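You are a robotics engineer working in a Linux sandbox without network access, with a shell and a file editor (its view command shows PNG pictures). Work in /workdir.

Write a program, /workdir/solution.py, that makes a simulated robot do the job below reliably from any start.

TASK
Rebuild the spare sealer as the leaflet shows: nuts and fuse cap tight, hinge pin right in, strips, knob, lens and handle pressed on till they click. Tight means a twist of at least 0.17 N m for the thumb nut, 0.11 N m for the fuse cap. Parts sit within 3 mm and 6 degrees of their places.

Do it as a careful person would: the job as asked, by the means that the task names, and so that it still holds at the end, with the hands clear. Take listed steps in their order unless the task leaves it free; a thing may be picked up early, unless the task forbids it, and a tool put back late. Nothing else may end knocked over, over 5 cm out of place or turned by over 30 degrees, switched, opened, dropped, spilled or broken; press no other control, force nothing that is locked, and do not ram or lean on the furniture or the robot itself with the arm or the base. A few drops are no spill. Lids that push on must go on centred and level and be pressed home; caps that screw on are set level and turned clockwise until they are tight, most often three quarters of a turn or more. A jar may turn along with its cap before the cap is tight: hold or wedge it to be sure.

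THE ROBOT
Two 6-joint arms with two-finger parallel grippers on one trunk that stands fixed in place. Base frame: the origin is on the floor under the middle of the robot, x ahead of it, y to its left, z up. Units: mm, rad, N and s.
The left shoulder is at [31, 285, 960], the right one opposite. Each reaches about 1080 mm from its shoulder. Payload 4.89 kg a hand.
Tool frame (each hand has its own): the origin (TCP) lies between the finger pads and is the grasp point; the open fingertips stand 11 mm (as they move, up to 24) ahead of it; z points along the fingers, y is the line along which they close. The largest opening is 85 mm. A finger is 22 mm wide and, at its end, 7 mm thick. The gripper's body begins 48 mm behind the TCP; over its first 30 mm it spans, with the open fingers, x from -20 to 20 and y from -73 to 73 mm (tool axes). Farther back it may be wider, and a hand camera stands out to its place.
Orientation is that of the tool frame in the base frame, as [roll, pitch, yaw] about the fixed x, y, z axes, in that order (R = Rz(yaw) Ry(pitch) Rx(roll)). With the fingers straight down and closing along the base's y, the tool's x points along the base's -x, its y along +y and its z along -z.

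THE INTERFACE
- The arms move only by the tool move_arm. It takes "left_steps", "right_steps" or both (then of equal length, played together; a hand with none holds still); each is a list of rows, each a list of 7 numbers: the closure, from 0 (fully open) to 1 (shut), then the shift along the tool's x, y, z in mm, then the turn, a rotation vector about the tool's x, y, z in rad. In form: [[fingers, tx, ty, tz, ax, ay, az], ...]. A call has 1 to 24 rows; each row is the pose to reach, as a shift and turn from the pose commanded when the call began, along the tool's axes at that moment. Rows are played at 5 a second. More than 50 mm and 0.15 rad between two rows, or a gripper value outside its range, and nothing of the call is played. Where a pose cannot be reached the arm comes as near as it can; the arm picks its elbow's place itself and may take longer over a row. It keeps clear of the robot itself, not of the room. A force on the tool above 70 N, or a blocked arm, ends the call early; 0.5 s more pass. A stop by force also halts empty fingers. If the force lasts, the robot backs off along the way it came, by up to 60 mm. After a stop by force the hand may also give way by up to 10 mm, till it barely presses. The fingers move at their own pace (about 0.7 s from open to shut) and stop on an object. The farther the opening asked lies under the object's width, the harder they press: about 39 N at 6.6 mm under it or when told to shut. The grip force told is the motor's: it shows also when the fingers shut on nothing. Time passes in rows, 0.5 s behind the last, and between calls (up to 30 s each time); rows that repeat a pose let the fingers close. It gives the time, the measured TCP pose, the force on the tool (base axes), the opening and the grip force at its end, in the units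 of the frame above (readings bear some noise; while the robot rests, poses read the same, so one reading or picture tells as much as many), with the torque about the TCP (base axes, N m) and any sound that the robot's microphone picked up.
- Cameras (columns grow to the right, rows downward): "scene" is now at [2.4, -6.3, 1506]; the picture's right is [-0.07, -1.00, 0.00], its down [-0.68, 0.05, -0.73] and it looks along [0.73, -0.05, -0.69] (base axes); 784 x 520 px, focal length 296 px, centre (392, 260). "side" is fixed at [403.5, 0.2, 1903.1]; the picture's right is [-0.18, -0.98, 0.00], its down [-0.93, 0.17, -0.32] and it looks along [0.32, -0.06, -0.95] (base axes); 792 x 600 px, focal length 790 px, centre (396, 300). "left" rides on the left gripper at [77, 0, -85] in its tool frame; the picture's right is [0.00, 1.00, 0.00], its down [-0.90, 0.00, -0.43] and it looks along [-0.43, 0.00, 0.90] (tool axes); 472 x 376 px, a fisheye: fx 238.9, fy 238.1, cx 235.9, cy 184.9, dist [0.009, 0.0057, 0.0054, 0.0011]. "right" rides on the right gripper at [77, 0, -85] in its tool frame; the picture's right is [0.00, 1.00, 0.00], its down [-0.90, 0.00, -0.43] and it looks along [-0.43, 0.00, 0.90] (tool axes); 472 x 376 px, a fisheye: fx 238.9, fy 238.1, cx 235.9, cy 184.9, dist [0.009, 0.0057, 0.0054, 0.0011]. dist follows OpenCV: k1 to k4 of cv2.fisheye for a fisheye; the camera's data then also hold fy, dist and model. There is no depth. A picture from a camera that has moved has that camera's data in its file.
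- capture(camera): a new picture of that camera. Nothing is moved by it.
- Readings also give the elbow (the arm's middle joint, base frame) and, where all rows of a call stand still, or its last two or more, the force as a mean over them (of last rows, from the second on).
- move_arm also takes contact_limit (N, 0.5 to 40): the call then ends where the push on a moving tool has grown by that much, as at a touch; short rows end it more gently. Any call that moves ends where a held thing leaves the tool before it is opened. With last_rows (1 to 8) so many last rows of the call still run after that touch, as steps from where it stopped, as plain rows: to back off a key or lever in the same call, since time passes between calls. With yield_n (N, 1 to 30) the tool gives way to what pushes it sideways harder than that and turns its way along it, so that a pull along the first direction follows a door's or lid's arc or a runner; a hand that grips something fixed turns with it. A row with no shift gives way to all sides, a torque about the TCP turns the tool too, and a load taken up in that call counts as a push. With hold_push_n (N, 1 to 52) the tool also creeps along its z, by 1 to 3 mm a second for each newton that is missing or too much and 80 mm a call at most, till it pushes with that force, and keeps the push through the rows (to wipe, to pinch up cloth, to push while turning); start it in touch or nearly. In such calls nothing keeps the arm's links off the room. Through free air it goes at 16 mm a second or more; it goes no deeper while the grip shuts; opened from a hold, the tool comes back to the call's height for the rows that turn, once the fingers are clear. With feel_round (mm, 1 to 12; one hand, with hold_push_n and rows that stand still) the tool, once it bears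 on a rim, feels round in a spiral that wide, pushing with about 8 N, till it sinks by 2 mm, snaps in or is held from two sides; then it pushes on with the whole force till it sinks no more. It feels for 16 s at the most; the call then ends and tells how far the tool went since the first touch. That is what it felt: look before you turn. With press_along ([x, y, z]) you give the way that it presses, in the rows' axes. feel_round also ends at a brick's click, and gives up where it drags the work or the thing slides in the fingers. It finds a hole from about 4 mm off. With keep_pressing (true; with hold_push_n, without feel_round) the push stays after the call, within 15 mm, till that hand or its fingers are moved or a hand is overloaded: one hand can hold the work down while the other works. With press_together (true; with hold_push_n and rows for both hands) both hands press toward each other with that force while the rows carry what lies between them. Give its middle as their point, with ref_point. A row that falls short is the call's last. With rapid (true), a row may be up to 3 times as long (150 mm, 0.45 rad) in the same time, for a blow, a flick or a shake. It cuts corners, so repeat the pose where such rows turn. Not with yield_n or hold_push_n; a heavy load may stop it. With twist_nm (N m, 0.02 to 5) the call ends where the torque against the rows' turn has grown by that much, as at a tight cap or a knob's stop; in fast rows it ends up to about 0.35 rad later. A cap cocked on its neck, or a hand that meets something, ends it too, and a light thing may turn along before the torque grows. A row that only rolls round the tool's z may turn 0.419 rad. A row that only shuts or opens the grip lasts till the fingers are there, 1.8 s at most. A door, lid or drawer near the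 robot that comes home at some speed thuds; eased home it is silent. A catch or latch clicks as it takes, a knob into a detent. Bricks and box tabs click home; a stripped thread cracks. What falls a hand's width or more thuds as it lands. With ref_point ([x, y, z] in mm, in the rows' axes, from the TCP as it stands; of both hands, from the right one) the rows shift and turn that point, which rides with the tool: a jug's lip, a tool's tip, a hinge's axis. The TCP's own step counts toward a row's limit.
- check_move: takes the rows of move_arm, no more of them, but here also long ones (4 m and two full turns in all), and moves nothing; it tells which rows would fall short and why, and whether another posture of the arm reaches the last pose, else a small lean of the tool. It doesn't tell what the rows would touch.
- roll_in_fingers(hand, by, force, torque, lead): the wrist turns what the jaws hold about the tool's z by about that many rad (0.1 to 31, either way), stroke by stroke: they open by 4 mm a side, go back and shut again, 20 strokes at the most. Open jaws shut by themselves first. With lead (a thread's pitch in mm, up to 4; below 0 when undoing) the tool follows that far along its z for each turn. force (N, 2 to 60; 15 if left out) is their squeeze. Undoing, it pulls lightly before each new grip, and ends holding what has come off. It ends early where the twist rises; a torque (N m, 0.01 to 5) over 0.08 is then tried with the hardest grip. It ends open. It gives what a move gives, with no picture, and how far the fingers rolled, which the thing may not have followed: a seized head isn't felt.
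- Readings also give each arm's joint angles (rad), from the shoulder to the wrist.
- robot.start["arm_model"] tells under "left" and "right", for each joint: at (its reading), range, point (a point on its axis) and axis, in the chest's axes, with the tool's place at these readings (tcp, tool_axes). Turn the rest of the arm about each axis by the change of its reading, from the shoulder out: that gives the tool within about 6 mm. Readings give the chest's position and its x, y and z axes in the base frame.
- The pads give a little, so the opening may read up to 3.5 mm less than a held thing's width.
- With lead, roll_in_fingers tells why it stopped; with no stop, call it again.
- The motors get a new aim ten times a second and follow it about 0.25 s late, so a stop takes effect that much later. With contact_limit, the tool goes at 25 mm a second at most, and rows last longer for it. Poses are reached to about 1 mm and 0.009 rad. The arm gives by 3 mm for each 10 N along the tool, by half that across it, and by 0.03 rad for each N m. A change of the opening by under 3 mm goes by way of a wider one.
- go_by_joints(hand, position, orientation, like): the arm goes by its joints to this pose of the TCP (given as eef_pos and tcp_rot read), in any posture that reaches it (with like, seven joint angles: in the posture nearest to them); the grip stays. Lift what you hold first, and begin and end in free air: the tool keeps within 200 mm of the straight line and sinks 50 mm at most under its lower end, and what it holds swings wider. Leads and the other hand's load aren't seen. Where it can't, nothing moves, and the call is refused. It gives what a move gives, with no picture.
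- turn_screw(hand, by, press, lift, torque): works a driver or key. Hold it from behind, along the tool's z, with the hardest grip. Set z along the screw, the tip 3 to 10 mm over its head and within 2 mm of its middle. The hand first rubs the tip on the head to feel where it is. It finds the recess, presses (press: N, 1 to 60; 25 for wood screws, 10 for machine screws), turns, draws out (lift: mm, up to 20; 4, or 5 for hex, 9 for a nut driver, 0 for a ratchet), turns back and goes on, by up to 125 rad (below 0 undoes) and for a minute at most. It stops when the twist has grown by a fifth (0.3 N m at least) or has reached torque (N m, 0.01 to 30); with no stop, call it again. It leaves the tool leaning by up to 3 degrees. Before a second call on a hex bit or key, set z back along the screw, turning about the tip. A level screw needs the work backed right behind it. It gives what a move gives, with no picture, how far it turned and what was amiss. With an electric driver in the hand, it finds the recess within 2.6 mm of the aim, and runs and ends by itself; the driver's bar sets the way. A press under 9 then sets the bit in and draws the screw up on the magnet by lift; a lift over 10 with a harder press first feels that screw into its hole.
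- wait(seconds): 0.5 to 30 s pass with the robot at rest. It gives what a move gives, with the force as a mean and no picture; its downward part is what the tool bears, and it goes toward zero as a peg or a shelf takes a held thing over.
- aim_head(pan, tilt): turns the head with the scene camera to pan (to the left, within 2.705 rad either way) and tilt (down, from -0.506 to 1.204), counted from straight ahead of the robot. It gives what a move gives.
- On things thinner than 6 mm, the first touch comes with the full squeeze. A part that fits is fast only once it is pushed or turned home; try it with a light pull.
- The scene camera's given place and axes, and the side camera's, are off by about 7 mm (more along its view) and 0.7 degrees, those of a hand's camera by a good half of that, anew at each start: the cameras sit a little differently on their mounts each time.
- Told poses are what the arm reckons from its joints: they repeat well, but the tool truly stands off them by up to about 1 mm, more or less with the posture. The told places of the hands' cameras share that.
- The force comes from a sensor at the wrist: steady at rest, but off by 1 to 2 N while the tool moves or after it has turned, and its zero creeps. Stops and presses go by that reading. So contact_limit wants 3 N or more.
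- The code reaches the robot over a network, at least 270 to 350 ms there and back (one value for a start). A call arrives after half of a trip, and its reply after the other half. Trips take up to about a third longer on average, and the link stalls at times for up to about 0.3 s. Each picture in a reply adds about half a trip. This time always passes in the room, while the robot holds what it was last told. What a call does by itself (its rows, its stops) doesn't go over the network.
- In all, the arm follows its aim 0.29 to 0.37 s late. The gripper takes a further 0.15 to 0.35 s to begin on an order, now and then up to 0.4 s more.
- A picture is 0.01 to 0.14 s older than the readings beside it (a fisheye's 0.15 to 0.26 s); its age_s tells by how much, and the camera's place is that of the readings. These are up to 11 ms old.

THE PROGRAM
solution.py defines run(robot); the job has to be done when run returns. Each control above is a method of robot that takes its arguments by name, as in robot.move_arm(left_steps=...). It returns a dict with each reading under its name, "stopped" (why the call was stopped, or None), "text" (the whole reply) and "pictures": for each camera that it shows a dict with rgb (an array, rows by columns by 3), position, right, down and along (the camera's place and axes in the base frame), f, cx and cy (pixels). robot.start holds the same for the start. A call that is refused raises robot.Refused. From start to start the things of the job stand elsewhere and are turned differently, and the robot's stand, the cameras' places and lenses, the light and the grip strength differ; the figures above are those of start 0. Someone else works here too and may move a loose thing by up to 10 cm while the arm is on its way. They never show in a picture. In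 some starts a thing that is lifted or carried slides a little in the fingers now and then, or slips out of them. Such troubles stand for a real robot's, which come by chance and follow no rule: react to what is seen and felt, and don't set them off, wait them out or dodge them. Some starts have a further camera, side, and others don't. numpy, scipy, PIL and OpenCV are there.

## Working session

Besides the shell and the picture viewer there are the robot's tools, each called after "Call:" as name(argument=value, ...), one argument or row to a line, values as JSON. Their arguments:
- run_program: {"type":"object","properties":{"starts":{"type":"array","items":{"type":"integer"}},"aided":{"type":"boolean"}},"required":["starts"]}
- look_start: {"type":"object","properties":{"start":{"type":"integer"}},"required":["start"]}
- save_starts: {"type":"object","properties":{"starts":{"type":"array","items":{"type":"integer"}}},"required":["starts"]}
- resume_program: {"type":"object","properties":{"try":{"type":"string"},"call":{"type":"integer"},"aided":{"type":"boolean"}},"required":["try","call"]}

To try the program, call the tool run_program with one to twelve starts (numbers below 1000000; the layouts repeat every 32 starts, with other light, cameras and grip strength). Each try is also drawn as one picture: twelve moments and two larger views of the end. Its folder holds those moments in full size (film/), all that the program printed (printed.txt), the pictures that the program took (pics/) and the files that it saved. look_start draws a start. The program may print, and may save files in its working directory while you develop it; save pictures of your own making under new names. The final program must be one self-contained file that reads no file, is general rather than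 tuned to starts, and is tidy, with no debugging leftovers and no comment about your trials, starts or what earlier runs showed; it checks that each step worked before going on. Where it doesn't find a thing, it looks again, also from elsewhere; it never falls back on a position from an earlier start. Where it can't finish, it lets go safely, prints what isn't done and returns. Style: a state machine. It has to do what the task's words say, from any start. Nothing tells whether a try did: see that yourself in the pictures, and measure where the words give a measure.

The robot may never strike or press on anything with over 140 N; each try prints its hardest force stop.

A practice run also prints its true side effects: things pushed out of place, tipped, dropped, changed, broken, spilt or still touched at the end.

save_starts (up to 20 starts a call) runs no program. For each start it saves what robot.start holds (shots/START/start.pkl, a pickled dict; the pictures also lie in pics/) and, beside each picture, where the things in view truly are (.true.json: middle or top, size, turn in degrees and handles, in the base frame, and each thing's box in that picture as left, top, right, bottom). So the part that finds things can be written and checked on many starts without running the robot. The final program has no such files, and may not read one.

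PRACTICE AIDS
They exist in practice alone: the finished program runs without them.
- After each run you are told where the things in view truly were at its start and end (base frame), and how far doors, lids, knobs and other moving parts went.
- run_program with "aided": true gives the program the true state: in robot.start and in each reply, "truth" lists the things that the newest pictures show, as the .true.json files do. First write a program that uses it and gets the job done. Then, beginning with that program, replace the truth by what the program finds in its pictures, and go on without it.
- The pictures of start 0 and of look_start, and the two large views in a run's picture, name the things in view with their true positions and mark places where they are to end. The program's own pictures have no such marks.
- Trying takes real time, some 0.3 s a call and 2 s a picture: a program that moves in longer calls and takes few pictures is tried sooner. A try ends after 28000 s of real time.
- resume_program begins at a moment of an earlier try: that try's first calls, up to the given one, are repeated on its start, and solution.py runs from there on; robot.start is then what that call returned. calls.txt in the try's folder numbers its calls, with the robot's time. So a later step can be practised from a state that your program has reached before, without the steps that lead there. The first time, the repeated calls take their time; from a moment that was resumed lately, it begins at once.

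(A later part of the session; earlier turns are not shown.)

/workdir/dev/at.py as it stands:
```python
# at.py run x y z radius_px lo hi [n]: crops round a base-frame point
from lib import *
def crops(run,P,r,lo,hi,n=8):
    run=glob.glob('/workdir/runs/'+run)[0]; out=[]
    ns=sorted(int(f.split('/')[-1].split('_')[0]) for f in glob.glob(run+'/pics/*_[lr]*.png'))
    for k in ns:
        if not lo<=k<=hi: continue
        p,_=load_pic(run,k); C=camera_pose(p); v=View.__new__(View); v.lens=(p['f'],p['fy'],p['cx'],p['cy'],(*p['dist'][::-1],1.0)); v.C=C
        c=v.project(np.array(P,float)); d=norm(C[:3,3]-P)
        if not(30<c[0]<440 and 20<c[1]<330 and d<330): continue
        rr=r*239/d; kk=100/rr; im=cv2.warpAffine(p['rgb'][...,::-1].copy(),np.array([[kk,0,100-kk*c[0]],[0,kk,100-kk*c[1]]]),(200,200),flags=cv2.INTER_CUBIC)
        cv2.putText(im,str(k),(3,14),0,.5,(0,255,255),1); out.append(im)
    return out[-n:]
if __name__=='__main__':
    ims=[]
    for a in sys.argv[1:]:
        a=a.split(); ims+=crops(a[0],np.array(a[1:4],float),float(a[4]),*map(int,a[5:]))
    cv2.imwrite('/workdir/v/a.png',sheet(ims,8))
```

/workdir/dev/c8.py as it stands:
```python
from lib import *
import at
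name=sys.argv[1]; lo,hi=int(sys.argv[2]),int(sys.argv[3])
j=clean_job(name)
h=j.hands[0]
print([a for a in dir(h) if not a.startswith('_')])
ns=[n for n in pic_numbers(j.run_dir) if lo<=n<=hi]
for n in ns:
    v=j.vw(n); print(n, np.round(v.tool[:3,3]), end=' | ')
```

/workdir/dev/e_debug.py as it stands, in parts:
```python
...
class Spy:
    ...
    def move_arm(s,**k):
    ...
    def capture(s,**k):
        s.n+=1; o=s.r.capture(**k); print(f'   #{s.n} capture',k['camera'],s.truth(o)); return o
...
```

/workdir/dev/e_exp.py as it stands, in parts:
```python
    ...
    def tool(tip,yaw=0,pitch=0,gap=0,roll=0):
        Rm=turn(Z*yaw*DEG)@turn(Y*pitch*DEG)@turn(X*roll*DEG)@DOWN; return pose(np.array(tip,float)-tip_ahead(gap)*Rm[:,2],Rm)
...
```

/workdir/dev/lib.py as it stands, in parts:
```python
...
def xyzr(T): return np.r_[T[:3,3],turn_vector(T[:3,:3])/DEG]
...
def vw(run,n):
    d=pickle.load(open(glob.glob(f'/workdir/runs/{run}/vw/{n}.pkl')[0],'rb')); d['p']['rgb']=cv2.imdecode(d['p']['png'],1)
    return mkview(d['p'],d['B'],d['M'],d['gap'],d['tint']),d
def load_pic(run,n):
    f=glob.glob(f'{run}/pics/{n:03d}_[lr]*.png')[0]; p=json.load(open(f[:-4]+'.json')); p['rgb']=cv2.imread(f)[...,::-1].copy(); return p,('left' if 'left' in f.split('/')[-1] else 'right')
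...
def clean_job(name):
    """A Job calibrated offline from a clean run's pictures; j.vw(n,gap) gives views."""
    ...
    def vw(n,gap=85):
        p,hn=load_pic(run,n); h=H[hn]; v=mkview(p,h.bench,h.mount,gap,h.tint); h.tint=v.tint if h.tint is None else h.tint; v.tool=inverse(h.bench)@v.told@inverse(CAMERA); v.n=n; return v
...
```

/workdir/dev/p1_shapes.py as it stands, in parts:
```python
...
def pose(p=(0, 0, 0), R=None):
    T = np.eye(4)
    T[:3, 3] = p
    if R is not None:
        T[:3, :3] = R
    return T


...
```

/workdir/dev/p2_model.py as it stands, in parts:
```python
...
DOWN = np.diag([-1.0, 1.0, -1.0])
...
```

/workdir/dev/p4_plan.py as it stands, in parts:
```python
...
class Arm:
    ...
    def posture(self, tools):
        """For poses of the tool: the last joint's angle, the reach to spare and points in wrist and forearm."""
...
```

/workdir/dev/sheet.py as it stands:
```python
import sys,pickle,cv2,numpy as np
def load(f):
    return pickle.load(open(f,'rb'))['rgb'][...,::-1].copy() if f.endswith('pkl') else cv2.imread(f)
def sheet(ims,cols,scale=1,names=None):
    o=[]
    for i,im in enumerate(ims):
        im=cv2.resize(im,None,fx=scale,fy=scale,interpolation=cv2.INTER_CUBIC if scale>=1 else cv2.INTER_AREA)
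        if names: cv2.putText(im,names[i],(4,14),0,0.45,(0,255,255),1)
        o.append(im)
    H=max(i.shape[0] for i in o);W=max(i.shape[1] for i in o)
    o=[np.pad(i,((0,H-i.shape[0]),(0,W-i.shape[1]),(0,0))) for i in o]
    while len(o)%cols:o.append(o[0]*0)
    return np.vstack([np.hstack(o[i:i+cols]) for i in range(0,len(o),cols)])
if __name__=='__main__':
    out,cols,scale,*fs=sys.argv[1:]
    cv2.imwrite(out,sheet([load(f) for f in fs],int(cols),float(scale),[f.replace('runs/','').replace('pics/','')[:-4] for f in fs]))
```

View /workdir/v/a.png

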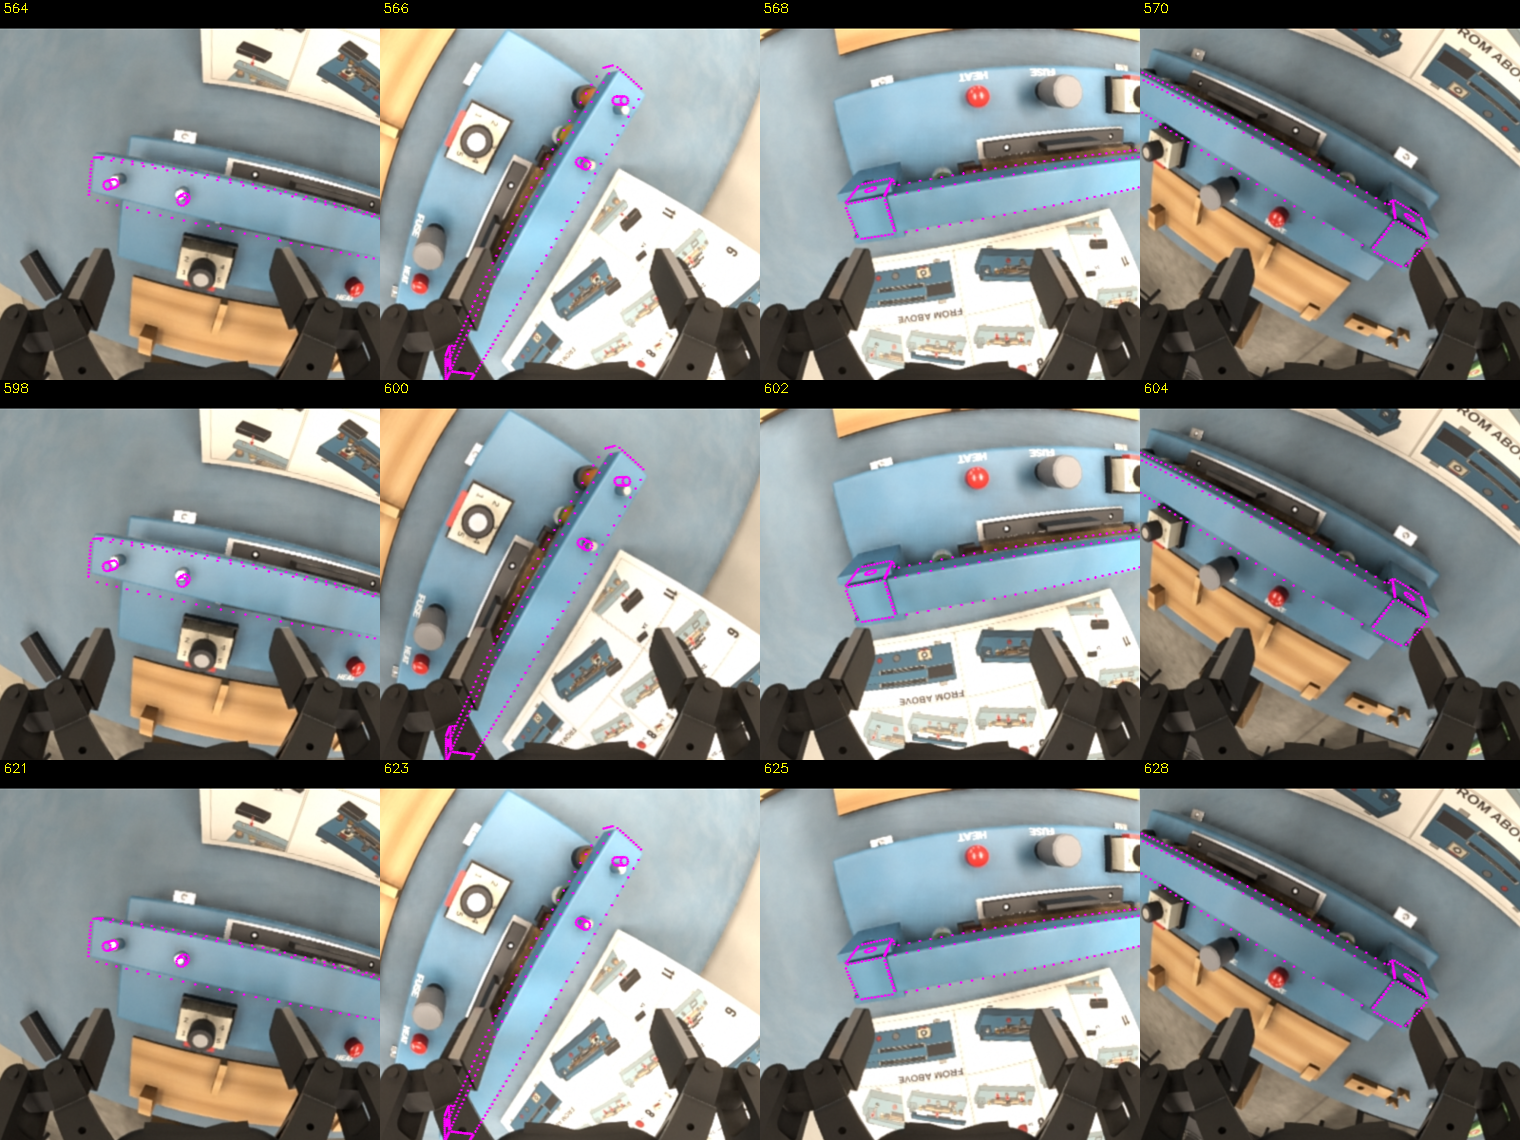

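```bash
cd /workdir/dev; python3 c8.py 029_start168 690 840 | tail -1; echo; echo; python3 c8.py 029_start173 540 660 | tail -1; echo; sed -n 1003,1076p ../solution.py; sed -n 1283,1310p ../solution.py;  sed -n 1411,1538p ../solution.py
```

```text
698 [-40.   1. 124.] | 701 [ -75. -453.   65.] | 707 [-37. 101. 122.] | 709 [-38. 100. 116.] | 716 [-39. 100. 125.] | 718 [-215.   -1.   83.] | 723 [ 29.  10. 154.] | 725 [ 29.  10. 150.] | 733 [ 28.  10. 152.] | 735 [ 27.   8. 148.] | 743 [ -59. -438.   84.] | 750 [ -86. -448.  185.] | 752 [ -16. -422.  184.] | 754 [   3. -460.  183.] | 756 [  47. -475.  103.] | 758 [  36. -487.  103.] | 761 [-160. -404.  103.] | 763 [-156. -390.  103.] | 765 [ -63. -436.   77.] | 771 [ 29.   8. 155.] | 773 [ 30.  10. 151.] | 781 [ 12. 123. 163.] | 783 [ 45. 101. 183.] | 785 [  37. -101.  172.] | 787 [ 22. -88. 170.] | 789 [-244. -262.   66.] | 795 [ -64. -159.  107.] | 797 [ -61. -159.  107.] | 808 [-184.  305.   68.] | 814 [ 29. 135. 157.] | 816 [ 28. 134. 153.] | 822 [ 30. 131. 137.] | 831 [ 34. 112. 216.] | 833 [ 12. 141. 202.] | 835 [ 15. 142. 208.] | 

545 [-35. 100. 126.] | 548 [-212.   -2.   83.] | 553 [ 30.   9. 154.] | 555 [ 30.   9. 151.] | 562 [ 24. 106. 170.] | 564 [ 39. 118. 171.] | 566 [  39. -102.  171.] | 568 [  25. -115.  170.] | 570 [-129. -307.   67.] | 577 [ -63. -160.  111.] | 579 [ -60. -161.  110.] | 592 [-115. -239.   69.] | 599 [-127. -279.  185.] | 601 [ -62. -241.  185.] | 603 [ -35. -281.  183.] | 605 [ -90. -264.   85.] | 607 [ -96. -266.   84.] | 609 [ -83. -245.   82.] | 611 [-123. -232.   67.] | 616 [ -70. -160.  108.] | 618 [ -67. -161.  109.] | 630 [-137.  401.   65.] | 635 [ 30. 146. 154.] | 637 [ 30. 146. 150.] | 642 [ 30. 146. 134.] | 650 [ 36. 146. 211.] | 652 [ 39. 137. 210.] | 654 [ 39. 155. 210.] | 
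class Arm:
    def __init__(self, name, bench):
        self.name, self.side = name, 1 if name == 'left' else -1
        self.bench = bench                 # the bench frame in the base frame, as this arm reckons it
        self.mirror = np.array([1, -self.side, 1])

    @property
    def base(self):
        return apply(inverse(self.bench), ARM_BASE * self.mirror)

    def posture(self, tools):
        """For poses of the tool: the last joint's angle, the reach to spare and points in wrist and forearm."""
        tools = self.bench @ tools
        x, z, p = (tools[:, :3, k] * self.mirror for k in (0, 2, 3))
        wrist = p - TOOL * z - ARM_BASE
        pan = np.arctan2(wrist[:, 1], wrist[:, 0]) - np.arcsin(np.minimum(SIDESTEP / norm(wrist[:, :2]), 1))
        across = np.c_[-np.sin(pan), np.cos(pan), 0 * pan]
        out = unit(np.cross(z, across))
        roll = np.arctan2(np.sum(np.cross(x, out) * z, 1), -np.sum(x * out, 1))
        knuckle = wrist - WRIST * out
        end = knuckle - SIDESTEP * across
        spare = np.minimum(UPPER_ARM + FOREARM - norm(end), norm(end) - 230)
        links = np.stack([wrist, knuckle, end, 0.8 * end], axis=1)
        return roll, spare, apply(inverse(self.bench), (links + ARM_BASE) * self.mirror)

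    def strain(self, tools, terrain, retreat=np.zeros(3)):
        """The cost of taking each pose and retreating from it; infinite where the arm cannot."""
        roll, spare, links = self.posture(tools)
        spare = np.minimum(spare, self.posture(pose(retreat) @ tools)[1])
        tilt = np.arccos(np.clip(-tools[:, 2, 2], -1, 1))
        able = (spare > 2) & (np.abs(roll) < ROLL_LIMIT) & (tilt < MOST_TILT)
        able &= (links[..., 2] - 72 > terrain.far[cells(links)] / 10).all(1)
        cost = np.square(tilt / (35 * DEG)) + 1.5 * ramp(spare, 25, 0) ** 2 + 0.06 * roll ** 2
        return np.where(able, cost, np.inf)

    def route(self, start, goal, terrain, points):
        """Poses from above the start to above the goal that keep the points clear and the wrist in range."""
        rolls = self.posture(np.array([start, goal]))[0]
        a, b = start[:3, 2], goal[:3, 2]
        tilt = unit(np.cross(a, b)) * np.arctan2(norm(np.cross(a, b)), a @ b)
        way = goal[:3, 3] - start[:3, 3]
        length = norm(way) + 150 * (norm(tilt) + abs(rolls[1] - rolls[0]))
        shares = np.linspace(0, 1, int(length / 12) + 2)
        path = np.array([pose(start[:3, 3] + s * way, turn(tilt * s) @ start[:3, :3]) for s in shares])
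        spins = self.side * (self.posture(path)[0] - np.interp(shares, (0, 1), rolls))
        path = np.array([T @ flat(0, 0, 0, spin) for T, spin in zip(path, spins)])
        for _ in range(4):
            least = path[:, 2, 3] + terrain.rise(path, points)
            z = np.maximum(path[:, 2, 3], (least - 0.6 * length * np.abs(shares - shares[:, None])).max(1))
            path[:, 2, 3] = np.minimum(np.maximum.accumulate(z), np.maximum.accumulate(z[::-1])[::-1])
            inward = (self.base - path[:, :3, 3])[:, :2]
            lack = np.maximum(4 - self.posture(path)[1], 0) * np.sign(norm(inward) - 600)
            path[:, :2, 3] += 1.1 * lack[:, None] * unit(inward)
        return path

    def viewpoint(self, target, eye, terrain):
        """The tool pose that shows the target from as near the wanted eye as may be, and its cost."""
        target, eye = np.asarray(target, float), np.asarray(eye, float)
        inward = unit((self.base - eye) * (1, 1, 0))
        mounts = np.array([flat(0, 0, 0, a * DEG) @ pose(R=turn(-X * lean)) @ inverse(CAMERA)
                           for a in range(0, 360, 10) for lean in (0.05, 0.2)])
        tools, costs = [], []
        for back, up in product((0, 20, 45, 80, 120, 180, 260), (0, 40, 90)):
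            place = eye + back * inward + up * Z
            along = unit(target - place)
            right = unit(np.cross(X, along))
            tools.append(pose(place, np.c_[right, np.cross(along, right), along]) @ mounts)
            costs.append(np.full(len(mounts), (back + up) / 25))
        tools = np.vstack(tools)
        costs = np.concatenate(costs) + self.strain(tools, terrain)
        able = np.isfinite(costs)
        costs[able] += np.where(terrain.rise(tools[able], hull(OPENING, 0)) > 0, np.inf, 0)
        return tools[costs.argmin()], costs.min()

def fingertips_on(top):
    """Tool poses that put the shut fingertips on a point from above."""
    tools = []
    slants = np.array([0, 8, -8, 16, -16, 25, -25, 35, -35]) * DEG
    for yaw, pitch, roll in product(np.arange(0, 360, 22.5) * DEG, slants, slants):
        R = turn(Z * yaw) @ turn(Y * pitch) @ turn(X * roll) @ DOWN
        lowest = -np.sign(R[2].round(3)) * (PAD[0] / 2, 7.5, tip_ahead(0))
        tools += [pose(top - R @ (lowest + X * x), R) for x in ((0,) if pitch else (0, 8, -8))]
    return np.array(tools)


def pressing_pose(step, favoured, arms, terrain):
    """An arm, and its pose with the shut fingertips on a part that is home."""
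    top = apply(step.seat, Z * (200 - step.kind.shape.paint(Z * 200, -Z)[1][0]))
    if step.fix is Fix.PUSH:
        turns = [turn(X * a * DEG) @ turn(Y * b * DEG) @ turn(Z * c) @ DOWN
                 for a, b, c in product(range(-40, 41, 10), range(-40, 1, 10), (0, np.pi))]
        tools = np.array([pose(top - 4 * Z - R @ (PAD[0] / 2 * np.sign(R[0, 0]), 0, tip_ahead(0)), R) for R in turns])
    else:
        tools = fingertips_on(top)
    cramp = terrain.cramp(pose(Z * 2) @ tools, hull(0, 0))
    costs = {arm: arm.strain(tools, terrain, 20 * step.seat[:3, 2]) + cramp + (arm is not favoured) for arm in arms}
    arm = min(arms, key=lambda arm: costs[arm].min())
    if np.isinf(costs[arm].min()):
        raise Mishap('there is no room to press it')
    return arm, tools[costs[arm].argmin()]


class Hand(Arm):
    def __init__(self, robot, name, bench, sounds):
        super().__init__(name, bench)
        self.robot = robot
        self.mount = np.eye(4)             # from the camera's told pose to its true one
        self.tint = None
        self.parked = False
        self.sounds = sounds               # a list to which it adds what it hears
        self.reply = robot.start
        self.aim = self.reckoned()         # the commanded pose, in the base frame
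        self.doubt = SCATTER               # the covariance of its error
        self.opening = min(self.gap, OPENING)

    def reading(self, name):
        return np.asarray(self.reply[f'{self.name}_{name}'], float)

    def reckoned(self):
        roll, pitch, yaw = self.reading('tcp_rot')
        return pose(self.reading('eef_pos'), turn(Z * yaw) @ turn(Y * pitch) @ turn(X * roll))

    @property
    def T(self):
        return inverse(self.bench) @ self.aim

    @property
    def actual(self):
        """The tool's pose at its measured place."""
        return inverse(self.bench) @ pose(self.reading('eef_pos'), self.aim[:3, :3])

    @property
    def gap(self):
        return float(self.reading('finger_gap'))

    @property
    def twist(self):
        return self.reading('wrist_torque')[2]

    def track(self, aim):
        """Note a newly commanded pose. Rows are relative, so the readings are used to keep it from drifting."""
        lever = np.eye(6)
        lever[:3, 3:] = np.cross(np.eye(3), (aim - self.aim)[:3, 3]).T
        doubt = lever @ self.doubt @ lever.T + SCATTER / 200
        gain = doubt @ np.linalg.inv(doubt + SCATTER)
        measured = self.reckoned()
        miss = np.r_[(measured - aim)[:3, 3], turn_vector(measured[:3, :3] @ aim[:3, :3].T)]
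        self.aim, self.doubt = nudged(aim, aim[:3, 3], gain @ miss), doubt - gain @ doubt

    def follow(self, poses, opening=None, free=True, **options):
        """Play poses as rows; a hand that grips something fixed is not free. Gives the reason if it was stopped."""
        self.opening = self.opening if opening is None else float(np.clip(opening, 0, OPENING))
        for first in range(0, len(poses), 24):
            some = poses[first:first + 24]
            moves = inverse(self.T) @ np.array(some)
            rows = [[1 - self.opening / OPENING, *map(float, (*M[:3, 3], *turn_vector(M[:3, :3])))] for M in moves]
            self.reply = self.robot.move_arm(**{f'{self.name}_steps': rows}, **options)
            self.sounds.append(self.reply.get('heard') or '')
            aim, measured, stopped = self.bench @ some[-1], self.reckoned(), self.reply['stopped']
            if stopped and "on the row's line" in stopped and apart(aim, self.aim)[1] < 0.003:
                way = unit((aim - self.aim)[:3, 3])
                aim = shifted(self.aim, way * (way @ (measured - self.aim)[:3, 3]))
            elif stopped or 'hold_push_n' in options:
                aim, self.doubt = measured, 2 * SCATTER
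            distance, angle = apart(aim, measured)
            if distance > 10 or angle > 0.06:
                aim, self.doubt, stopped = measured, 100 * SCATTER, stopped or 'the arm fell short'
            if stopped:
                self.aim, self.doubt = aim, self.doubt + SCATTER / 4
                return stopped
            if free and max(apart(aim, self.aim)) > 0.001:
                self.track(aim)
            else:
                self.aim = aim
        return None

    def move(self, goal, step=20.0, opening=None, **options):
        return self.follow(between(self.T, goal, step), opening, **options)

    def shift(self, way, step=20.0, opening=None, **options):
        return self.move(shifted(self.T, way), step, opening, **options)

    def jaws(self, opening):
        self.follow([self.T], opening)

    def grasp(self, width):
        """Shut the fingers. Tells whether they stop on something of this width."""
        self.jaws(0)
        return max(width - 4, EMPTY) < self.gap < width + 4

    def roll(self, poses, free=False):
        """Follow poses round the tool's axis, going on when a light grip is taken for a lost one."""
        while poses and (stopped := self.follow(poses, free=free, rapid=True)):
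            if self.gap < EMPTY or 'left the tool' not in stopped:
                raise Mishap(f'the {self.name} hand was held up in turning: {stopped}')
            poses = poses[np.argmin([apart(T, self.T)[1] for T in poses]) + 1:]

    def push(self, way, force):
        """Go slowly along a way. Tells whether something stopped it with this force."""
        return bool(self.shift(way, 2, contact_limit=force))

    def feel(self, way, radius):
        """Press along a way and feel round for a hole."""
        along = [float(a) for a in way @ self.T[:3, :3]]
        if not self.follow([self.T] * 2, hold_push_n=8, press_along=along, feel_round=radius):
            self.aim = shifted(self.reckoned(), -GIVE * self.reading('force'))
            self.doubt = np.diag([2.0] * 3 + [0.004] * 3) ** 2
            self.move(self.actual)

    def travel(self, goal, terrain, opening=None, load=None):
        """Go to a pose over the top of everything; load holds points of a carried part, in the tool frame."""
        widths = {round(self.gap), round(self.gap if opening is None else opening)}
        points = np.vstack([hull(min(w, OPENING), 0) for w in widths] + ([] if load is None else [load]))
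        path = self.route(self.T, goal, terrain, points)
        self.parked = False
        step, angle = (46, 0.3) if load is None else (26, 0.14)
        poses = between(self.T, path[0], step / 2) + thinned(path, step, angle) + between(path[-1], goal, 15)
        stopped = self.follow(poses + [goal], opening, rapid=load is None)
        if stopped:
            raise Mishap(f'the {self.name} hand was held up: {stopped}')

    def look(self):
        picture = self.robot.capture(camera=self.name)['pictures'][self.name]
        told = inverse(self.bench) @ camera_pose(picture)
        fingers = Shape(*gripper(min(self.gap, OPENING)).moved(inverse(CAMERA @ self.mount))[:14])
        view = View(picture, told @ self.mount, fingers, self.tint)
        view.tool = told @ inverse(CAMERA)
        self.tint = view.tint if self.tint is None else self.tint
        return view
```

```bash
cd /workdir/dev; ls ../runs/029_start173/pics | grep -E '^(5[6-9][0-9]|6[01][0-9])' | grep png | tr '\n' ' '; echo; grep -c . ../runs/029_start173/calls.txt; awk '{d=$2-p; p=$2; if(NR>=525 && NR<=585) printf "%s %.1f %s | ", $1,d,substr($4,1,3)}' ../runs/029_start173/calls.txt; echo; ls ../runs/029_start173/film
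cat > c10.py <<'EOF'
from lib import *
ims=[]
for name,ns in (('029_start173',(568,570,577,579,592,599,616,618)),('029_start168',(723,725,733,735))):
    j=clean_job(name)
    for n in ns:
        v=j.vw(n); p,hn=load_pic(j.run_dir,n); h=[h for h in j.hands if h.name==hn][0]
        print(n,hn,xyzr(v.tool@pose(R=DOWN)),[np.round(a,2) for a in h.posture(v.tool[None])[:2]], np.round((h.bench@v.tool)[:3,3]))
        im=cv2.resize(p['rgb'][...,::-1],(400,319)); cv2.putText(im,f'{name[-3:]} {n} {hn}',(5,20),0,.6,(0,255,255),2); ims.append(im)
cv2.imwrite('/workdir/v/a.png',np.vstack([np.hstack(ims[i:i+4]) for i in range(0,len(ims),4)]))
EOF
python3 c10.py
```

```text
562_left.png 564_left.png 566_left.png 568_left.png 570_left.png 577_left.png 579_left.png 592_left.png 599_left.png 601_left.png 603_left.png 605_left.png 607_left.png 609_left.png 611_left.png 616_left.png 618_left.png 
606
525 1.4 mov | 526 0.3 cap | 527 1.4 mov | 528 1.7 mov | 529 17.5 mov | 530 1.1 mov | 531 1.4 mov | 532 13.3 mov | 533 1.1 mov | 534 3.0 mov | 535 1.0 mov | 536 4.9 mov | 537 1.1 mov | 538 3.6 mov | 539 0.3 cap | 540 1.5 mov | 541 2.1 mov | 542 1.4 mov | 543 1.2 mov | 544 2.4 mov | 545 0.3 cap | 546 2.7 mov | 547 0.3 cap | 548 3.9 mov | 549 0.3 cap | 550 4.5 mov | 551 0.3 cap | 552 3.1 mov | 553 0.3 cap | 554 4.3 mov | 555 0.4 cap | 556 5.5 mov | 557 0.3 cap | 558 1.9 mov | 559 2.9 mov | 560 1.5 mov | 561 3.9 mov | 562 0.3 cap | 563 1.5 mov | 564 0.3 cap | 565 1.4 mov | 566 5.5 mov | 567 1.8 mov | 568 1.4 mov | 569 1.9 mov | 570 2.5 mov | 571 4.4 mov | 572 1.1 mov | 573 1.2 mov | 574 5.1 mov | 575 0.3 cap | 576 1.9 mov | 577 2.8 mov | 578 2.1 mov | 579 5.0 mov | 580 0.3 cap | 581 1.3 mov | 582 0.3 cap | 583 1.4 mov | 584 2.8 mov | 585 1.9 mov | 
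00_0s.png
01_41s.png
02_80s.png
03_150s.png
04_221s.png
05_319s.png
06_442s.png
07_617s.png
08_844s.png
09_990s.png
10_1161s.png
11_1293s.png
568 left [  24.52 -115.35  170.07   -1.62   11.16 -161.25] [array([-2.2]), array([105.76])] [823. 434. 911.]
570 left [-129.5  -307.34   67.39   20.02   -0.3   175.61] [array([-2.35]), array([66.8])] [850. 189. 809.]
577 left [ -62.78 -160.48  111.02   -0.1    -7.72   -0.12] [array([0.74]), array([199.32])] [793. 340. 852.]
579 left [ -59.58 -161.35  110.45   -0.08   -7.74   -0.1 ] [array([0.73]), array([196.79])] [796. 342. 852.]
592 left [-115.18 -239.37   69.47   -1.11   -2.47  -45.  ] [array([0.05]), array([161.86])] [812. 247. 811.]
599 left [-127.21 -279.46  184.53    4.53    3.58  -19.64] [array([0.55]), array([70.93])] [832. 210. 926.]
616 left [ -69.99 -159.87  108.45   -0.11  -22.55   -0.28] [array([0.77]), array([241.34])] [788. 335. 850.]
618 left [ -67.16 -160.77  108.56   -0.    -22.56    0.23] [array([0.77]), array([238.33])] [791. 337. 850.]
723 right [ 29.19  10.11 153.85  -0.08   0.    89.77] [array([-1.4]), array([33.98])] [ 891. -150.  894.]
725 right [ 29.26   9.83 149.81   0.33  -0.47  89.76] [array([-1.41]), array([35.85])] [ 891. -150.  890.]
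733 right [ 27.84  10.4  152.15   3.39  -3.38  88.49] [array([-1.4]), array([41.43])] [ 889. -149.  892.]
735 right [ 27.34   8.04 147.64   5.82  -5.6   88.89] [array([-1.43]), array([46.9])] [ 889. -152.  887.]
```

View /workdir/v/a.png

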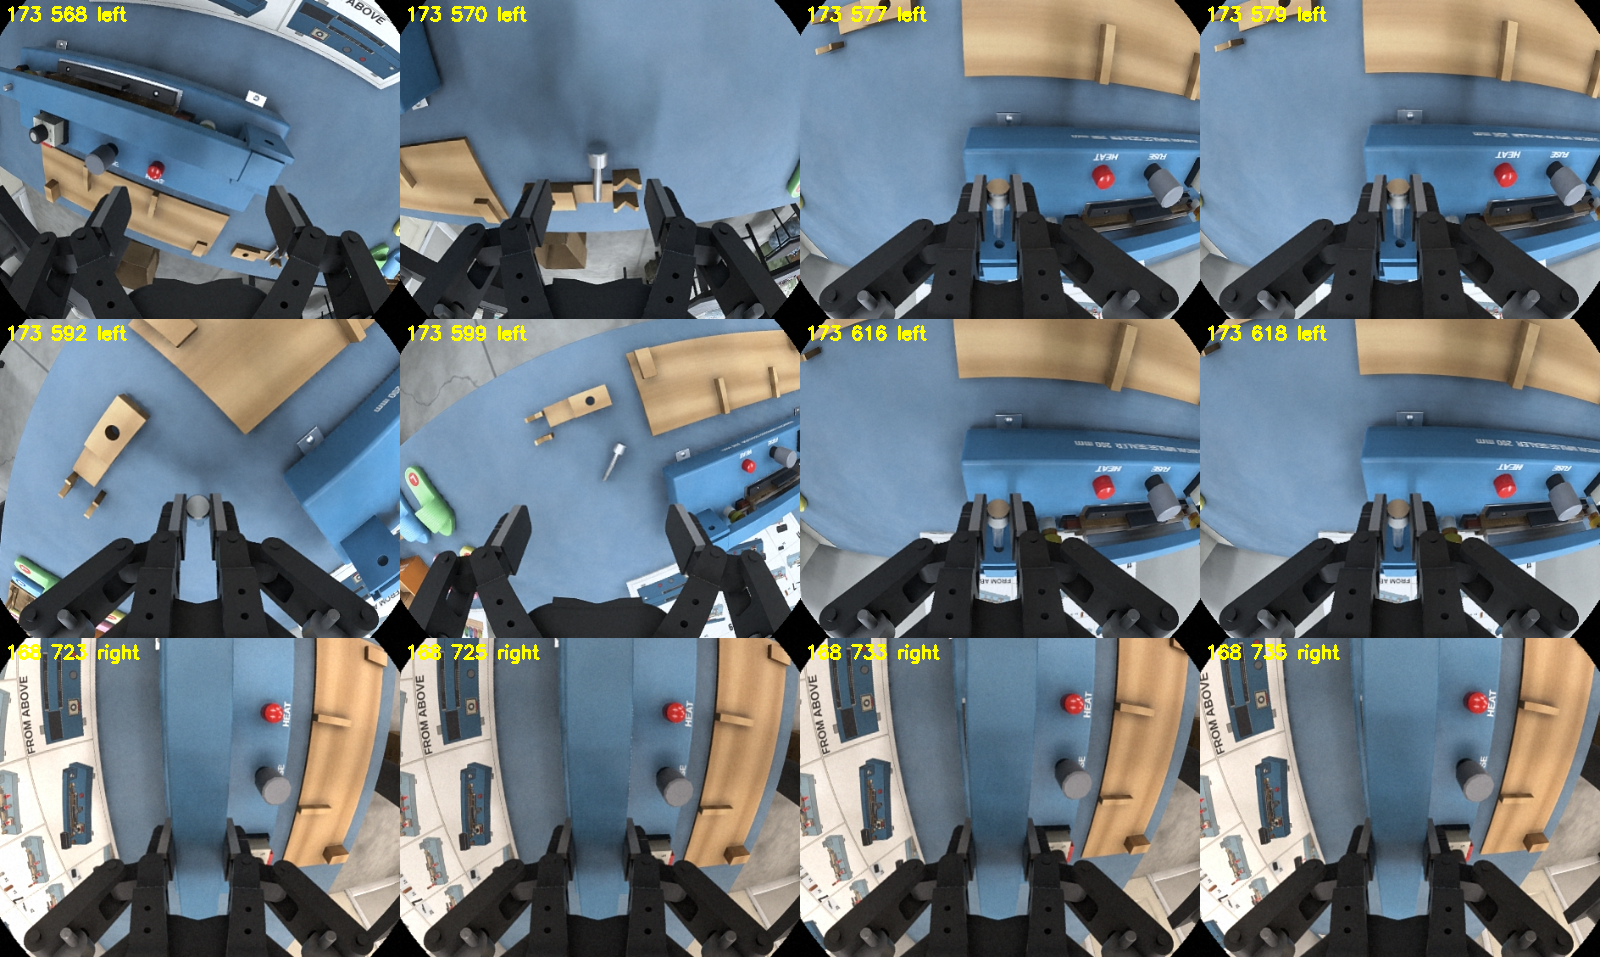

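```bash
cd /workdir/dev; ls e_*.py p[0-9]_*.py; cat build.py; cat e_debug.py; sed -n 57,62p ../solution.py; sed -n 87,94p ../solution.py; sed -n 1386,1409p ../solution.py
```

```text
e_1.py
e_debug.py
e_exp.py
e_survey.py
p1_shapes.py
p2_model.py
p3_vision.py
p4_plan.py
p5_hand.py
p6_bench.py
p7_job.py
import glob,sys
def source(): return '\n\n'.join(open(f).read().rstrip('\n')+'\n' for f in sorted(glob.glob('/workdir/dev/p[0-9]_*.py')))
if __name__=='__main__':
    s=source()
    for f in sys.argv[1:]:
        s=s+'\n\n'+open(f).read() if f.endswith('.py') else s.replace('SAB=None',f'SAB=dict({f})') if '=' in f else s.replace('RESUME=None',f"RESUME='/workdir/runs/{f}.pkl'")
    open('/workdir/solution.py','w').write(s); compile(s,'solution.py','exec'); print(len(s.split('\n')),'lines')
import sys,pickle,time,traceback,os
np.set_printoptions(precision=2,suppress=True,linewidth=200)
def xyzr(T): return np.r_[T[:3,3],turn_vector(T[:3,:3])/DEG]
class Spy:
    def __init__(s,r): s.r=r; s.start=r.start; s.Refused=r.Refused; s.n=0; s.job=None; s.t=0; s.true=None; s.state=''
    def truth(s,o):
        j=s.job
        if 'truth' in o and j.hand:
            tt=o['truth']; tt=tt['things'] if isinstance(tt,dict) else tt
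            s.true=[apply(inverse(j.hand.bench),np.array(t['centre'],float)).round(1).tolist()+[round(t['yaw']-yaw_of(j.hand.bench)/DEG),t['tilt']] for t in tt if t['name'].split()[-1]==j.step.kind.name.split()[-1] or (j.step.kind is HANDLE and 'handle' in t['name'])]; return s.true
        return ''
    def move_arm(s,**k):
        s.n+=1; o=s.r.move_arm(**k); n='left' if 'left_steps' in k else 'right'; rows=k.pop(n+'_steps'); s.t=o['time']
        h=[h for h in s.job.hands if h.name==n][0]
        extra={a[-12:]:b for a,b in o.items() if not a.startswith(('left_','right_','chest','head')) and a not in('time','stopped','text','pictures','truth') and 'joints allow' not in a and 'stopped in' not in a}
        opt=' '.join(f'{a[:5]}{b}' for a,b in k.items() if a not in('press_along','rapid'))
        key=''.join(c for c in (o['stopped'] or '').split('):')[-1] if not c.isdigit())
        if key and key not in s.__dict__: s.__dict__[key]=1; print('STOP',o['stopped'])
        for w in ('click','crack','sound'):
            if w in o['text'] and w not in s.__dict__: s.__dict__[w]=1; print('TEXT',o['text'][max(o['text'].index(w)-80,0):][:200].replace('\n',' | '))
        print(f"   #{s.n} t{o['time']:.0f} {n[0]}{len(rows)} {opt} >",apply(inverse(h.bench),np.array(o[n+'_eef_pos'])).round(1),'F',*o[n+'_force'],'M',*o[n+'_wrist_torque'],'g',o[n+'_finger_gap'],o[n+'_grasp_force'],(o['stopped'] or '').replace('stopped in ','').replace(f' ({n} hand)','')[:48],extra or '','REACH' if 'out of reach' in o['text'] else '')
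        return o
    def capture(s,**k):
        s.n+=1; o=s.r.capture(**k); print(f'   #{s.n} capture',k['camera'],s.truth(o)); return o
    def __getattr__(s,a):
        s.n+=1; return getattr(s.r,a)
def _wrap(cls,name,before=None,after=None):
    f=getattr(cls,name)
    def g(self,*a,**k):
        c=before(self,*a,**k) if before else None
        r=f(self,*a,**k)
        if after: after(self,c,r,*a,**k)
        return r
    setattr(cls,name,g)
def _save(j,n):
    j.robot.state=n
    print(f'== {n} {j.index} {j.step.kind.name} t{j.robot.t} call{j.robot.n} cpu{time.process_time():.0f}')
    if n in('plan','finish') and j.bench:
        os.makedirs('st',exist_ok=True)
        pickle.dump(dict(index=j.index,trail=j.trail,history=[h.name for h in j.history[:-1]],hand=j.hand.name,parts=[(p.T,p.fitted) for p in j.bench.parts],L=j.bench.leaflet,clutter=cv2.imencode('.png',j.bench.clutter.astype(np.uint16))[1],hands=[(h.name,h.bench,h.mount,h.tint,h.parked) for h in j.hands]),open(f'st/{j.robot.n}.pkl','wb'))
for _s in State:
    if hasattr(Job,_s.name.lower()): _wrap(Job,_s.name.lower(),lambda j,n=_s.name.lower():_save(j,n))
def _desc(legs): return 'NONE' if not np.isfinite(total(legs)) else '>'.join(f"{l.hand.name[0]}{l.cost:.0f}"+('' if l.width==l.source.kind.grips[0].width else f'w{l.width:.0f}')+('' if l.source.play in(12,30) else f'p{l.source.play}')+'^'*l.goal.aloft for l in legs)
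_wrap(Job,'plan',None,lambda j,c,r:r in(State.PICK,State.DRAG) and print('PLAN',_desc(j.legs),'hold',j.leg.hold[:3,3],'pitch',round(np.arctan2(-j.leg.hold[0,2],-j.leg.hold[2,2])/DEG),'part',xyzr(j.part.T)))
def _pose(k,T): return f"{apply(T,k.shape.middle).round(1)} tilt {np.arccos(np.clip(T[2,2],-1,1))/DEG:.0f} dir {np.arctan2(*T[1::-1,2 if k.turns==ROUND else 0])/DEG:.0f}"
_wrap(Job,'fit_at_seat',None,lambda j,c,r,v:print('CHECK' if _spy.state=='check' else 'ATSEAT',len(v),np.array(j.step.offset(r.T)),round(r.support,2),round(r.seen,2)))
_wrap(Job,'search',None,lambda j,c,r:print('FOUND',_pose(j.part.kind,j.part.T),'true',_spy.true))
_wrap(Job,'tighten',None,lambda j,c,r,*a:print('TIGHT',round(r*100)))
_wrap(Job,'candidates',None,lambda j,c,r,*a:print('HUNT',len(r),*[f'{m.support:.2f} {_pose(j.part.kind,m.T)};' for m in r[:7:3]]))
_wrap(Job,'see_held',lambda j,*a,**k:j.held,lambda j,c,r,*a,**k:print('HELD',j.held[:3,3]-c[:3,3],xyzr(j.held@inverse(c))[3:]))
_wrap(Job,'seat_in',None,lambda j,c,r,*a:print('SEAT',r[:3,3]-j.step.seat[:3,3],xyzr(r@inverse(j.step.seat))[5].round(2)))
_wrap(Job,'height_over',None,lambda j,c,r,seat:print('OVER',xyzr(inverse(seat@j.leg.turn_at_goal)@j.hand.actual@j.held)))
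_wrap(Hand,'calibrate',None,lambda h,c,r,*a:print('CAL',xyzr(h.bench),xyzr(h.mount),r))
_wrap(Bench,'ranked',None,lambda b,c,r,*a:setattr(b,'fits',r))
_wrap(Bench,'seek',None,lambda b,c,r,p,*a:print('SEEK',p.kind.name,None if r is None else xyzr(r),np.array([m.support for m in b.fits[:4]])))
def _look(h,aim,v):
    print('      aim miss',(v.tool-h.T)[:3,3],xyzr(v.tool@inverse(h.T))[3:]) if _spy.state in('pick','insert') else None
_wrap(Hand,'look',lambda h:h.aim,_look)
_wrap(View,'__init__',None,lambda v,c,r,p,*a,**k:setattr(v,'pic',p))
def _keep(h,c,v):
    j=_spy.job; os.makedirs('vw',exist_ok=True); p={a:b for a,b in v.pic.items() if a!='rgb'}; p['png']=cv2.imencode('.png',np.asarray(v.pic['rgb'],np.uint8))[1]; v.n=_spy.n
    pickle.dump(dict(true=_spy.true,p=p,hand=h.name,B=h.bench,M=h.mount,gap=h.gap,tint=h.tint,T=h.T,held=j.held,index=j.index,state=_spy.state,parts=[(q.T,q.fitted) for q in j.bench.parts]),open(f'vw/{_spy.n}.pkl','wb'))
_wrap(Hand,'look',None,_keep)
_match=match; _best={}
def match(shape,T,views,*a,**k):
    m=_match(shape,T,views,*a,**k)
    if len(views)==1 and _spy.job.legs and shape is _spy.job.step.kind.shape and _spy.state!='search' and m.support>_best.get(_spy.n,-1):
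        _best[_spy.n]=m.support
        v=views[0]; im=cv2.resize(v.rgb[...,::-1],None,fx=2,fy=2,interpolation=cv2.INTER_CUBIC)
        for q in v.project(apply(m.T,shape.outline(apply(inverse(m.T),v.C[:3,3]))[0]))*2+.5:
            if np.abs(q).max()<3000: cv2.circle(im,tuple(np.round(q*16).astype(int)),10,(255,0,255),-1,cv2.LINE_AA,4)
        os.makedirs('ov',exist_ok=True); cv2.imwrite(f'ov/{_spy.n}.jpg',im); print(f'      match {m.support:.2f} seen {m.seen:.2f}',m.T[:3,3]-T[:3,3],xyzr(m.T@inverse(T))[3:])
    return m
RESUME=None
SAB=None
def _sabotage(j):
    """SAB: dict(drop=steps, noscrew, last)"""
    rng=np.random.default_rng(int(os.getcwd().split('start')[-1].split('_')[0])); todo=set(SAB.get('drop',())); follow=Hand.follow; carry=Job.carry; fin=Job.finish
    def f(h,poses,*a,**k):
        if getattr(h,'sab',0):
            h.sab=0; todo.discard(j.index); n=int(rng.uniform(0.1,0.9)*len(poses))+1; print('SABOTAGE',n,len(poses),poses[n-1][:3,3])
            follow(h,poses[:n],*a,**k); follow(h,(poses[n:]+poses[-1:]*3)[:3] if apart(h.T,poses[n-1])[0]<5 else [h.T],h.gap+8); h.jaws(0); return 'dropped on purpose'
        return follow(h,poses,*a,**k)
    def c(j,T): j.hand.sab=j.index in todo; carry(j,T)
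    def finish(j):
        if j.index>=SAB.get('last',17) or j.held is not None or j.bench.parts[17].fitted: return fin(j)
        print('skip: GAVE UP'); j.part.fitted=True; j.index+=1; j.sounds.clear(); j.history,j.trail,j.bench.shunned=[],[],[]; return State.PLAN
    Hand.follow=f; Job.carry=c; Job.finish=finish
    if SAB.get('noscrew'):
        def screw(j): j.part.T=shifted(j.step.seat,Z*j.step.thread); j.part.fitted=True; j.index+=1; j.history,j.trail,j.bench.shunned=[],[],[]; return State.PLAN
        Job.screw=screw
def run(robot):
    global _spy,PATIENCE
    out=sys.stdout; sys.stdout=open('log.txt','w',buffering=1)
    _spy=Spy(robot); j=_spy.job=Job(_spy)
    if SAB: _sabotage(j); PATIENCE=SAB.get('patience',PATIENCE); j.index=SAB.get('first',0)
    if SAB and 'until' in SAB:
        pl=Job.plan
        def plan_(j):
            if _spy.t>SAB['until'] or j.index>SAB.get('last',17): print('skip: TIME'); return State.DONE
            return pl(j)
        Job.plan=plan_
    if RESUME:
        d=pickle.load(open(RESUME,'rb')); j.index=d['index']; j.bench=Bench(d['L']); j.bench.clutter=cv2.imdecode(d['clutter'],-1).astype(np.int16)
        for p,(T,f) in zip(j.bench.parts,d['parts']): p.T,p.fitted=T,f
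        for n,B,M,ti,pk in d['hands']:
            h=Hand(_spy,n,B,j.sounds); h.mount,h.tint,h.parked=M,ti,pk; j.hands.append(h)
            if n==d['hand']: j.hand=h
        def go(): j.trail=d['trail']; j.history=[State[n] for n in d['history']]; return State.PLAN
        j.find_sealer=go
    try: j.run()
    except Exception: traceback.print_exc(file=sys.stdout); raise
    finally: sys.stdout=out


def inverse(T):
    return pose(-T[:3, :3].T @ T[:3, 3], T[:3, :3].T)


def norm(v):
    return np.sqrt(np.einsum('...i,...i', v, v))


def unit(v):
    return v / np.maximum(norm(v), 1e-9)[..., None]




def between(start, goal, step, angle=0.14):
    """Poses along the straight way to a goal, no farther apart than a step and an angle."""
    way, swing = goal[:3, 3] - start[:3, 3], turn_vector(goal[:3, :3] @ start[:3, :3].T)
    n = int(max(norm(way) / step, norm(swing) / angle)) + 1
    return [pose(start[:3, 3] + way * k / n, turn(swing * k / n) @ start[:3, :3]) for k in range(1, n + 1)]


def apart(A, B):
    """The distance and the angle between two poses."""
    return norm(A[:3, 3] - B[:3, 3]), norm(turn_vector(A[:3, :3] @ B[:3, :3].T))


def thinned(path, step, angle):
    """As few poses along a path as keep within a step and an angle of each other."""
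    dense = [T for A, B in zip(path, path[1:]) for T in between(A, B, step / 6, angle / 6)]
    kept = [path[0]]
    for T, following in zip(dense, dense[1:]):
        distance, swing = apart(kept[-1], following)
        if distance > step or swing > angle:
            kept.append(T)
    return kept[1:] + [path[-1]]
```

```bash
cd /workdir; cmp solution.py dev/clean_029.py && cat > solution.py <<'EOF'
def run(robot):
    print(robot.start['text'])
    robot.capture(camera='left')
    print(robot.move_arm(left_steps=[[1, 0, 0, 0, 0, 0, 0]])['text'][:900])
    print(robot.move_arm(left_steps=[[1, 0, 0, -15, 0, 0, 0], [1, 0, 0, -30, 0, 0, 0]])['text'][:900])
    robot.capture(camera='left')
EOF
```

```text
(no output)
```

Call:
resume_program(
  try="029_start173",
  call=534,
)

```text
start 173: the program ran to its end; ended at 1150 s after 4 calls; force stops 0; side effects: spare pin is still touched; picture: runs/030_start173/film.png
truly, at the start (base frame, mm): ceramic bush middle [679.0, 435.0, 747.0], turned -133.0 degrees; ceramic bush middle [1021.0, 235.0, 747.0], turned 144.0 degrees; insulating bar middle [574.0, 506.0, 759.0], turned 119.0 degrees; heating element middle [610.0, 380.0, 761.0], turned -46.0 degrees; glass cloth cover middle [518.0, 646.0, 749.0], turned 36.0 degrees; timer module middle [650.0, 725.0, 757.0], turned -82.0 degrees; cartridge fuse middle [798.0, 280.0, 759.0], turned -96.0 degrees; rubber buffer middle [946.0, 123.0, 761.0], turned -174.0 degrees; spare sealer arm middle [574.0, 346.0, 776.0], turned -45.0 degrees; hinge pin middle [824.0, 167.0, 749.0], turned 131.0 degrees; thumb nut middle [832.0, 240.0, 746.0], turned 173.0 degrees; thumb nut middle [980.0, 324.0, 746.0], turned -139.0 degrees; clamp strip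 middle [444.0, 678.0, 753.0], turned 45.0 degrees; clamp strip middle [580.0, 865.0, 753.0], turned 37.0 degrees; timer knob middle [842.0, 86.0, 749.0], turned -60.0 degrees; fuse cap middle [997.0, 141.0, 754.0], turned 117.0 degrees
truly, at the end (base frame, mm): ceramic bush middle [819.0, 444.0, 797.0], turned -45.0 degrees; ceramic bush middle [648.0, 614.0, 797.0], turned 113.0 degrees; insulating bar middle [734.0, 530.0, 797.0], turned 135.0 degrees; heating element middle [734.0, 529.0, 807.0], turned -45.0 degrees; glass cloth cover middle [734.0, 530.0, 799.0], turned -45.0 degrees; timer module middle [626.0, 541.0, 807.0], turned -45.0 degrees; cartridge fuse middle [697.0, 471.0, 809.0], turned -76.0 degrees; rubber buffer middle [621.0, 643.0, 811.0], turned 168.0 degrees; spare sealer arm middle [738.0, 525.0, 834.0], turned -45.0 degrees; hinge pin middle [797.0, 346.0, 836.0], turned -34.0 degrees; thumb nut middle [819.0, 444.0, 816.0], turned 142.0 degrees; thumb nut middle [649.0, 614.0, 816.0], turned -131.0 degrees; clamp strip middle [749.0, 544.0, 805.0], turned -45.0 degrees; clamp strip middle [719.0, 514.0, 805.0], turned -45.0 degrees; timer knob middle [627.0, 543.0, 825.0], turned -21.0 degrees; fuse cap middle [696.0, 470.0, 818.0], turned 74.0 degrees
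time: 1146.3
left_eef_pos: [793.2, 337.6, 865.5]
left_tcp_rot: [-3.142, 0.136, -2.358]
left_force: [-5.3, -4.6, 26.3]
left_wrist_torque: [0.1, 0.08, 0.03]
left_finger_gap: 15.6
left_grasp_force: 38.6
left_joint angles: [-0.04, 0.679, 0.0, 1.415, 2.194, 1.663, 0.74]
left_elbow: [327.0, 423.9, 1291.1]
right_eef_pos: [476.2, -470.7, 1130.2]
right_tcp_rot: [3.14, -0.002, 2.794]
right_force: [-0.2, 2.8, 1.4]
right_wrist_torque: [-0.42, -0.04, 0.0]
right_finger_gap: 85.2
right_grasp_force: 0.0
right_joint angles: [-0.445, -0.222, 0.0, 1.799, 1.574, 1.569, -0.098]
right_elbow: [-22.2, -372.9, 1375.0]
left joints allow a turn about the tool's z of: [3.665, -2.269]
chest position: [-0.8, -0.4, 959.8]
chest axes: [[1.0, 0.0, 0.0008], [0.0, 1.0, 0.0004], [-0.0008, -0.0004, 1.0]]
head pan, tilt: [0.545, 0.759]
time: 1147.8
left_eef_pos: [793.3, 337.3, 864.8]
left_tcp_rot: [-3.142, 0.136, -2.358]
left_force: [-5.2, -5.1, 25.7]
left_mean force: [-5.03, -5.05, 25.83]
left_wrist_torque: [0.08, 0.14, 0.02]
left_finger_gap: 15.6
left_grasp_force: 39.2
left_joint angles: [-0.04, 0.681, 0.0, 1.415, 2.196, 1.662, 0.74]
left_elbow: [326.9, 424.0, 1290.1]
right_eef_pos: [476.2, -470.7, 1130.2]
right_tcp_rot: [3.14, -0.002, 2.794]
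right_force: [-0.4, 2.4, 1.4]
right_mean force: [-0.04, 2.51, 1.56]
right_wrist_torque: [-0.36, -0.06, 0.0]
right_finger_gap: 85.2
right_grasp_force: 0.1
right_joint angles: [-0.445, -0.222, 0.0, 1.799, 1.574, 1.569, -0.098]
right_elbow: [-22.2, -372.9, 1375.0]
left joints allow a turn about the tool's z of: [3.665, -2.269]
chest position: [-0.8, -0.4, 959.8]
chest axes: [[1.0, 0.0, 0.0008], [0.0, 1.0, 0.0004], [-0.0008, -0.0004, 1.0]]
head pan, tilt: [0.545, 0.759]
time: 1149.1
left_eef_pos: [790.2, 336.8, 881.7]
left_tcp_rot: [3.138, 0.129, -2.358]
left_force: [0.3, 0.0, 0.6]
left_wrist_torque: [-0.02, 0.08, -0.02]
left_finger_gap: 15.6
left_grasp_force: 38.6
left_joint angles: [-0.04, 0.653, 0.0, 1.408, 2.155, 1.662, 0.74]
left_elbow: [317.9, 423.0, 1297.0]
right_eef_pos: [477.0, -470.2, 1130.1]
right_tcp_rot: [3.14, -0.002, 2.794]
right_force: [-0.6, 2.4, 1.1]
right_wrist_torque: [-0.37, -0.11, 0.0]
right_finger_gap: 85.2
right_grasp_force: 0.1
right_joint angles: [-0.445, -0.222, 0.0, 1.799, 1.574, 1.569, -0.098]
right_elbow: [-22.2, -372.9, 1375.0]
left joints allow a turn about the tool's z of: [3.665, -2.269]
chest position: [-0.1, 0.1, 960.0]
chest axes: [[1.0, 0.0, -0.0001], [0.0, 1.0, 0.0], [0.0001, 0.0, 1.0]]
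head pan, tilt: [0.545, 0.759]
```

```bash
cd /workdir; cp solution.py dev/probe1.py; cp dev/clean_029.py solution.py; ls -d runs/03*
```

```text
runs/030_start173
```

```bash
cd /workdir; ls runs/030_start173/pics runs/030_start173/film; python3 - <<'EOF'
import cv2,glob,numpy as np
fs=sorted(glob.glob('/workdir/runs/030_start173/pics/*left.png'))
ims=[cv2.resize(cv2.imread(f)[130:376,130:340],None,fx=2.5,fy=2.5,interpolation=cv2.INTER_CUBIC) for f in ['/workdir/runs/029_start173/pics/579_left.png']+fs[-2:]]
cv2.imwrite('/workdir/v/a.png',np.hstack(ims))
EOF
```

```text
runs/030_start173/film:
00_0s.png
01_41s.png
02_67s.png
03_133s.png
04_192s.png
05_277s.png
06_357s.png
07_493s.png
08_684s.png
09_889s.png
10_990s.png
11_1150s.png

runs/030_start173/pics:
589_left.json
589_left.png
592_left.json
592_left.png
```

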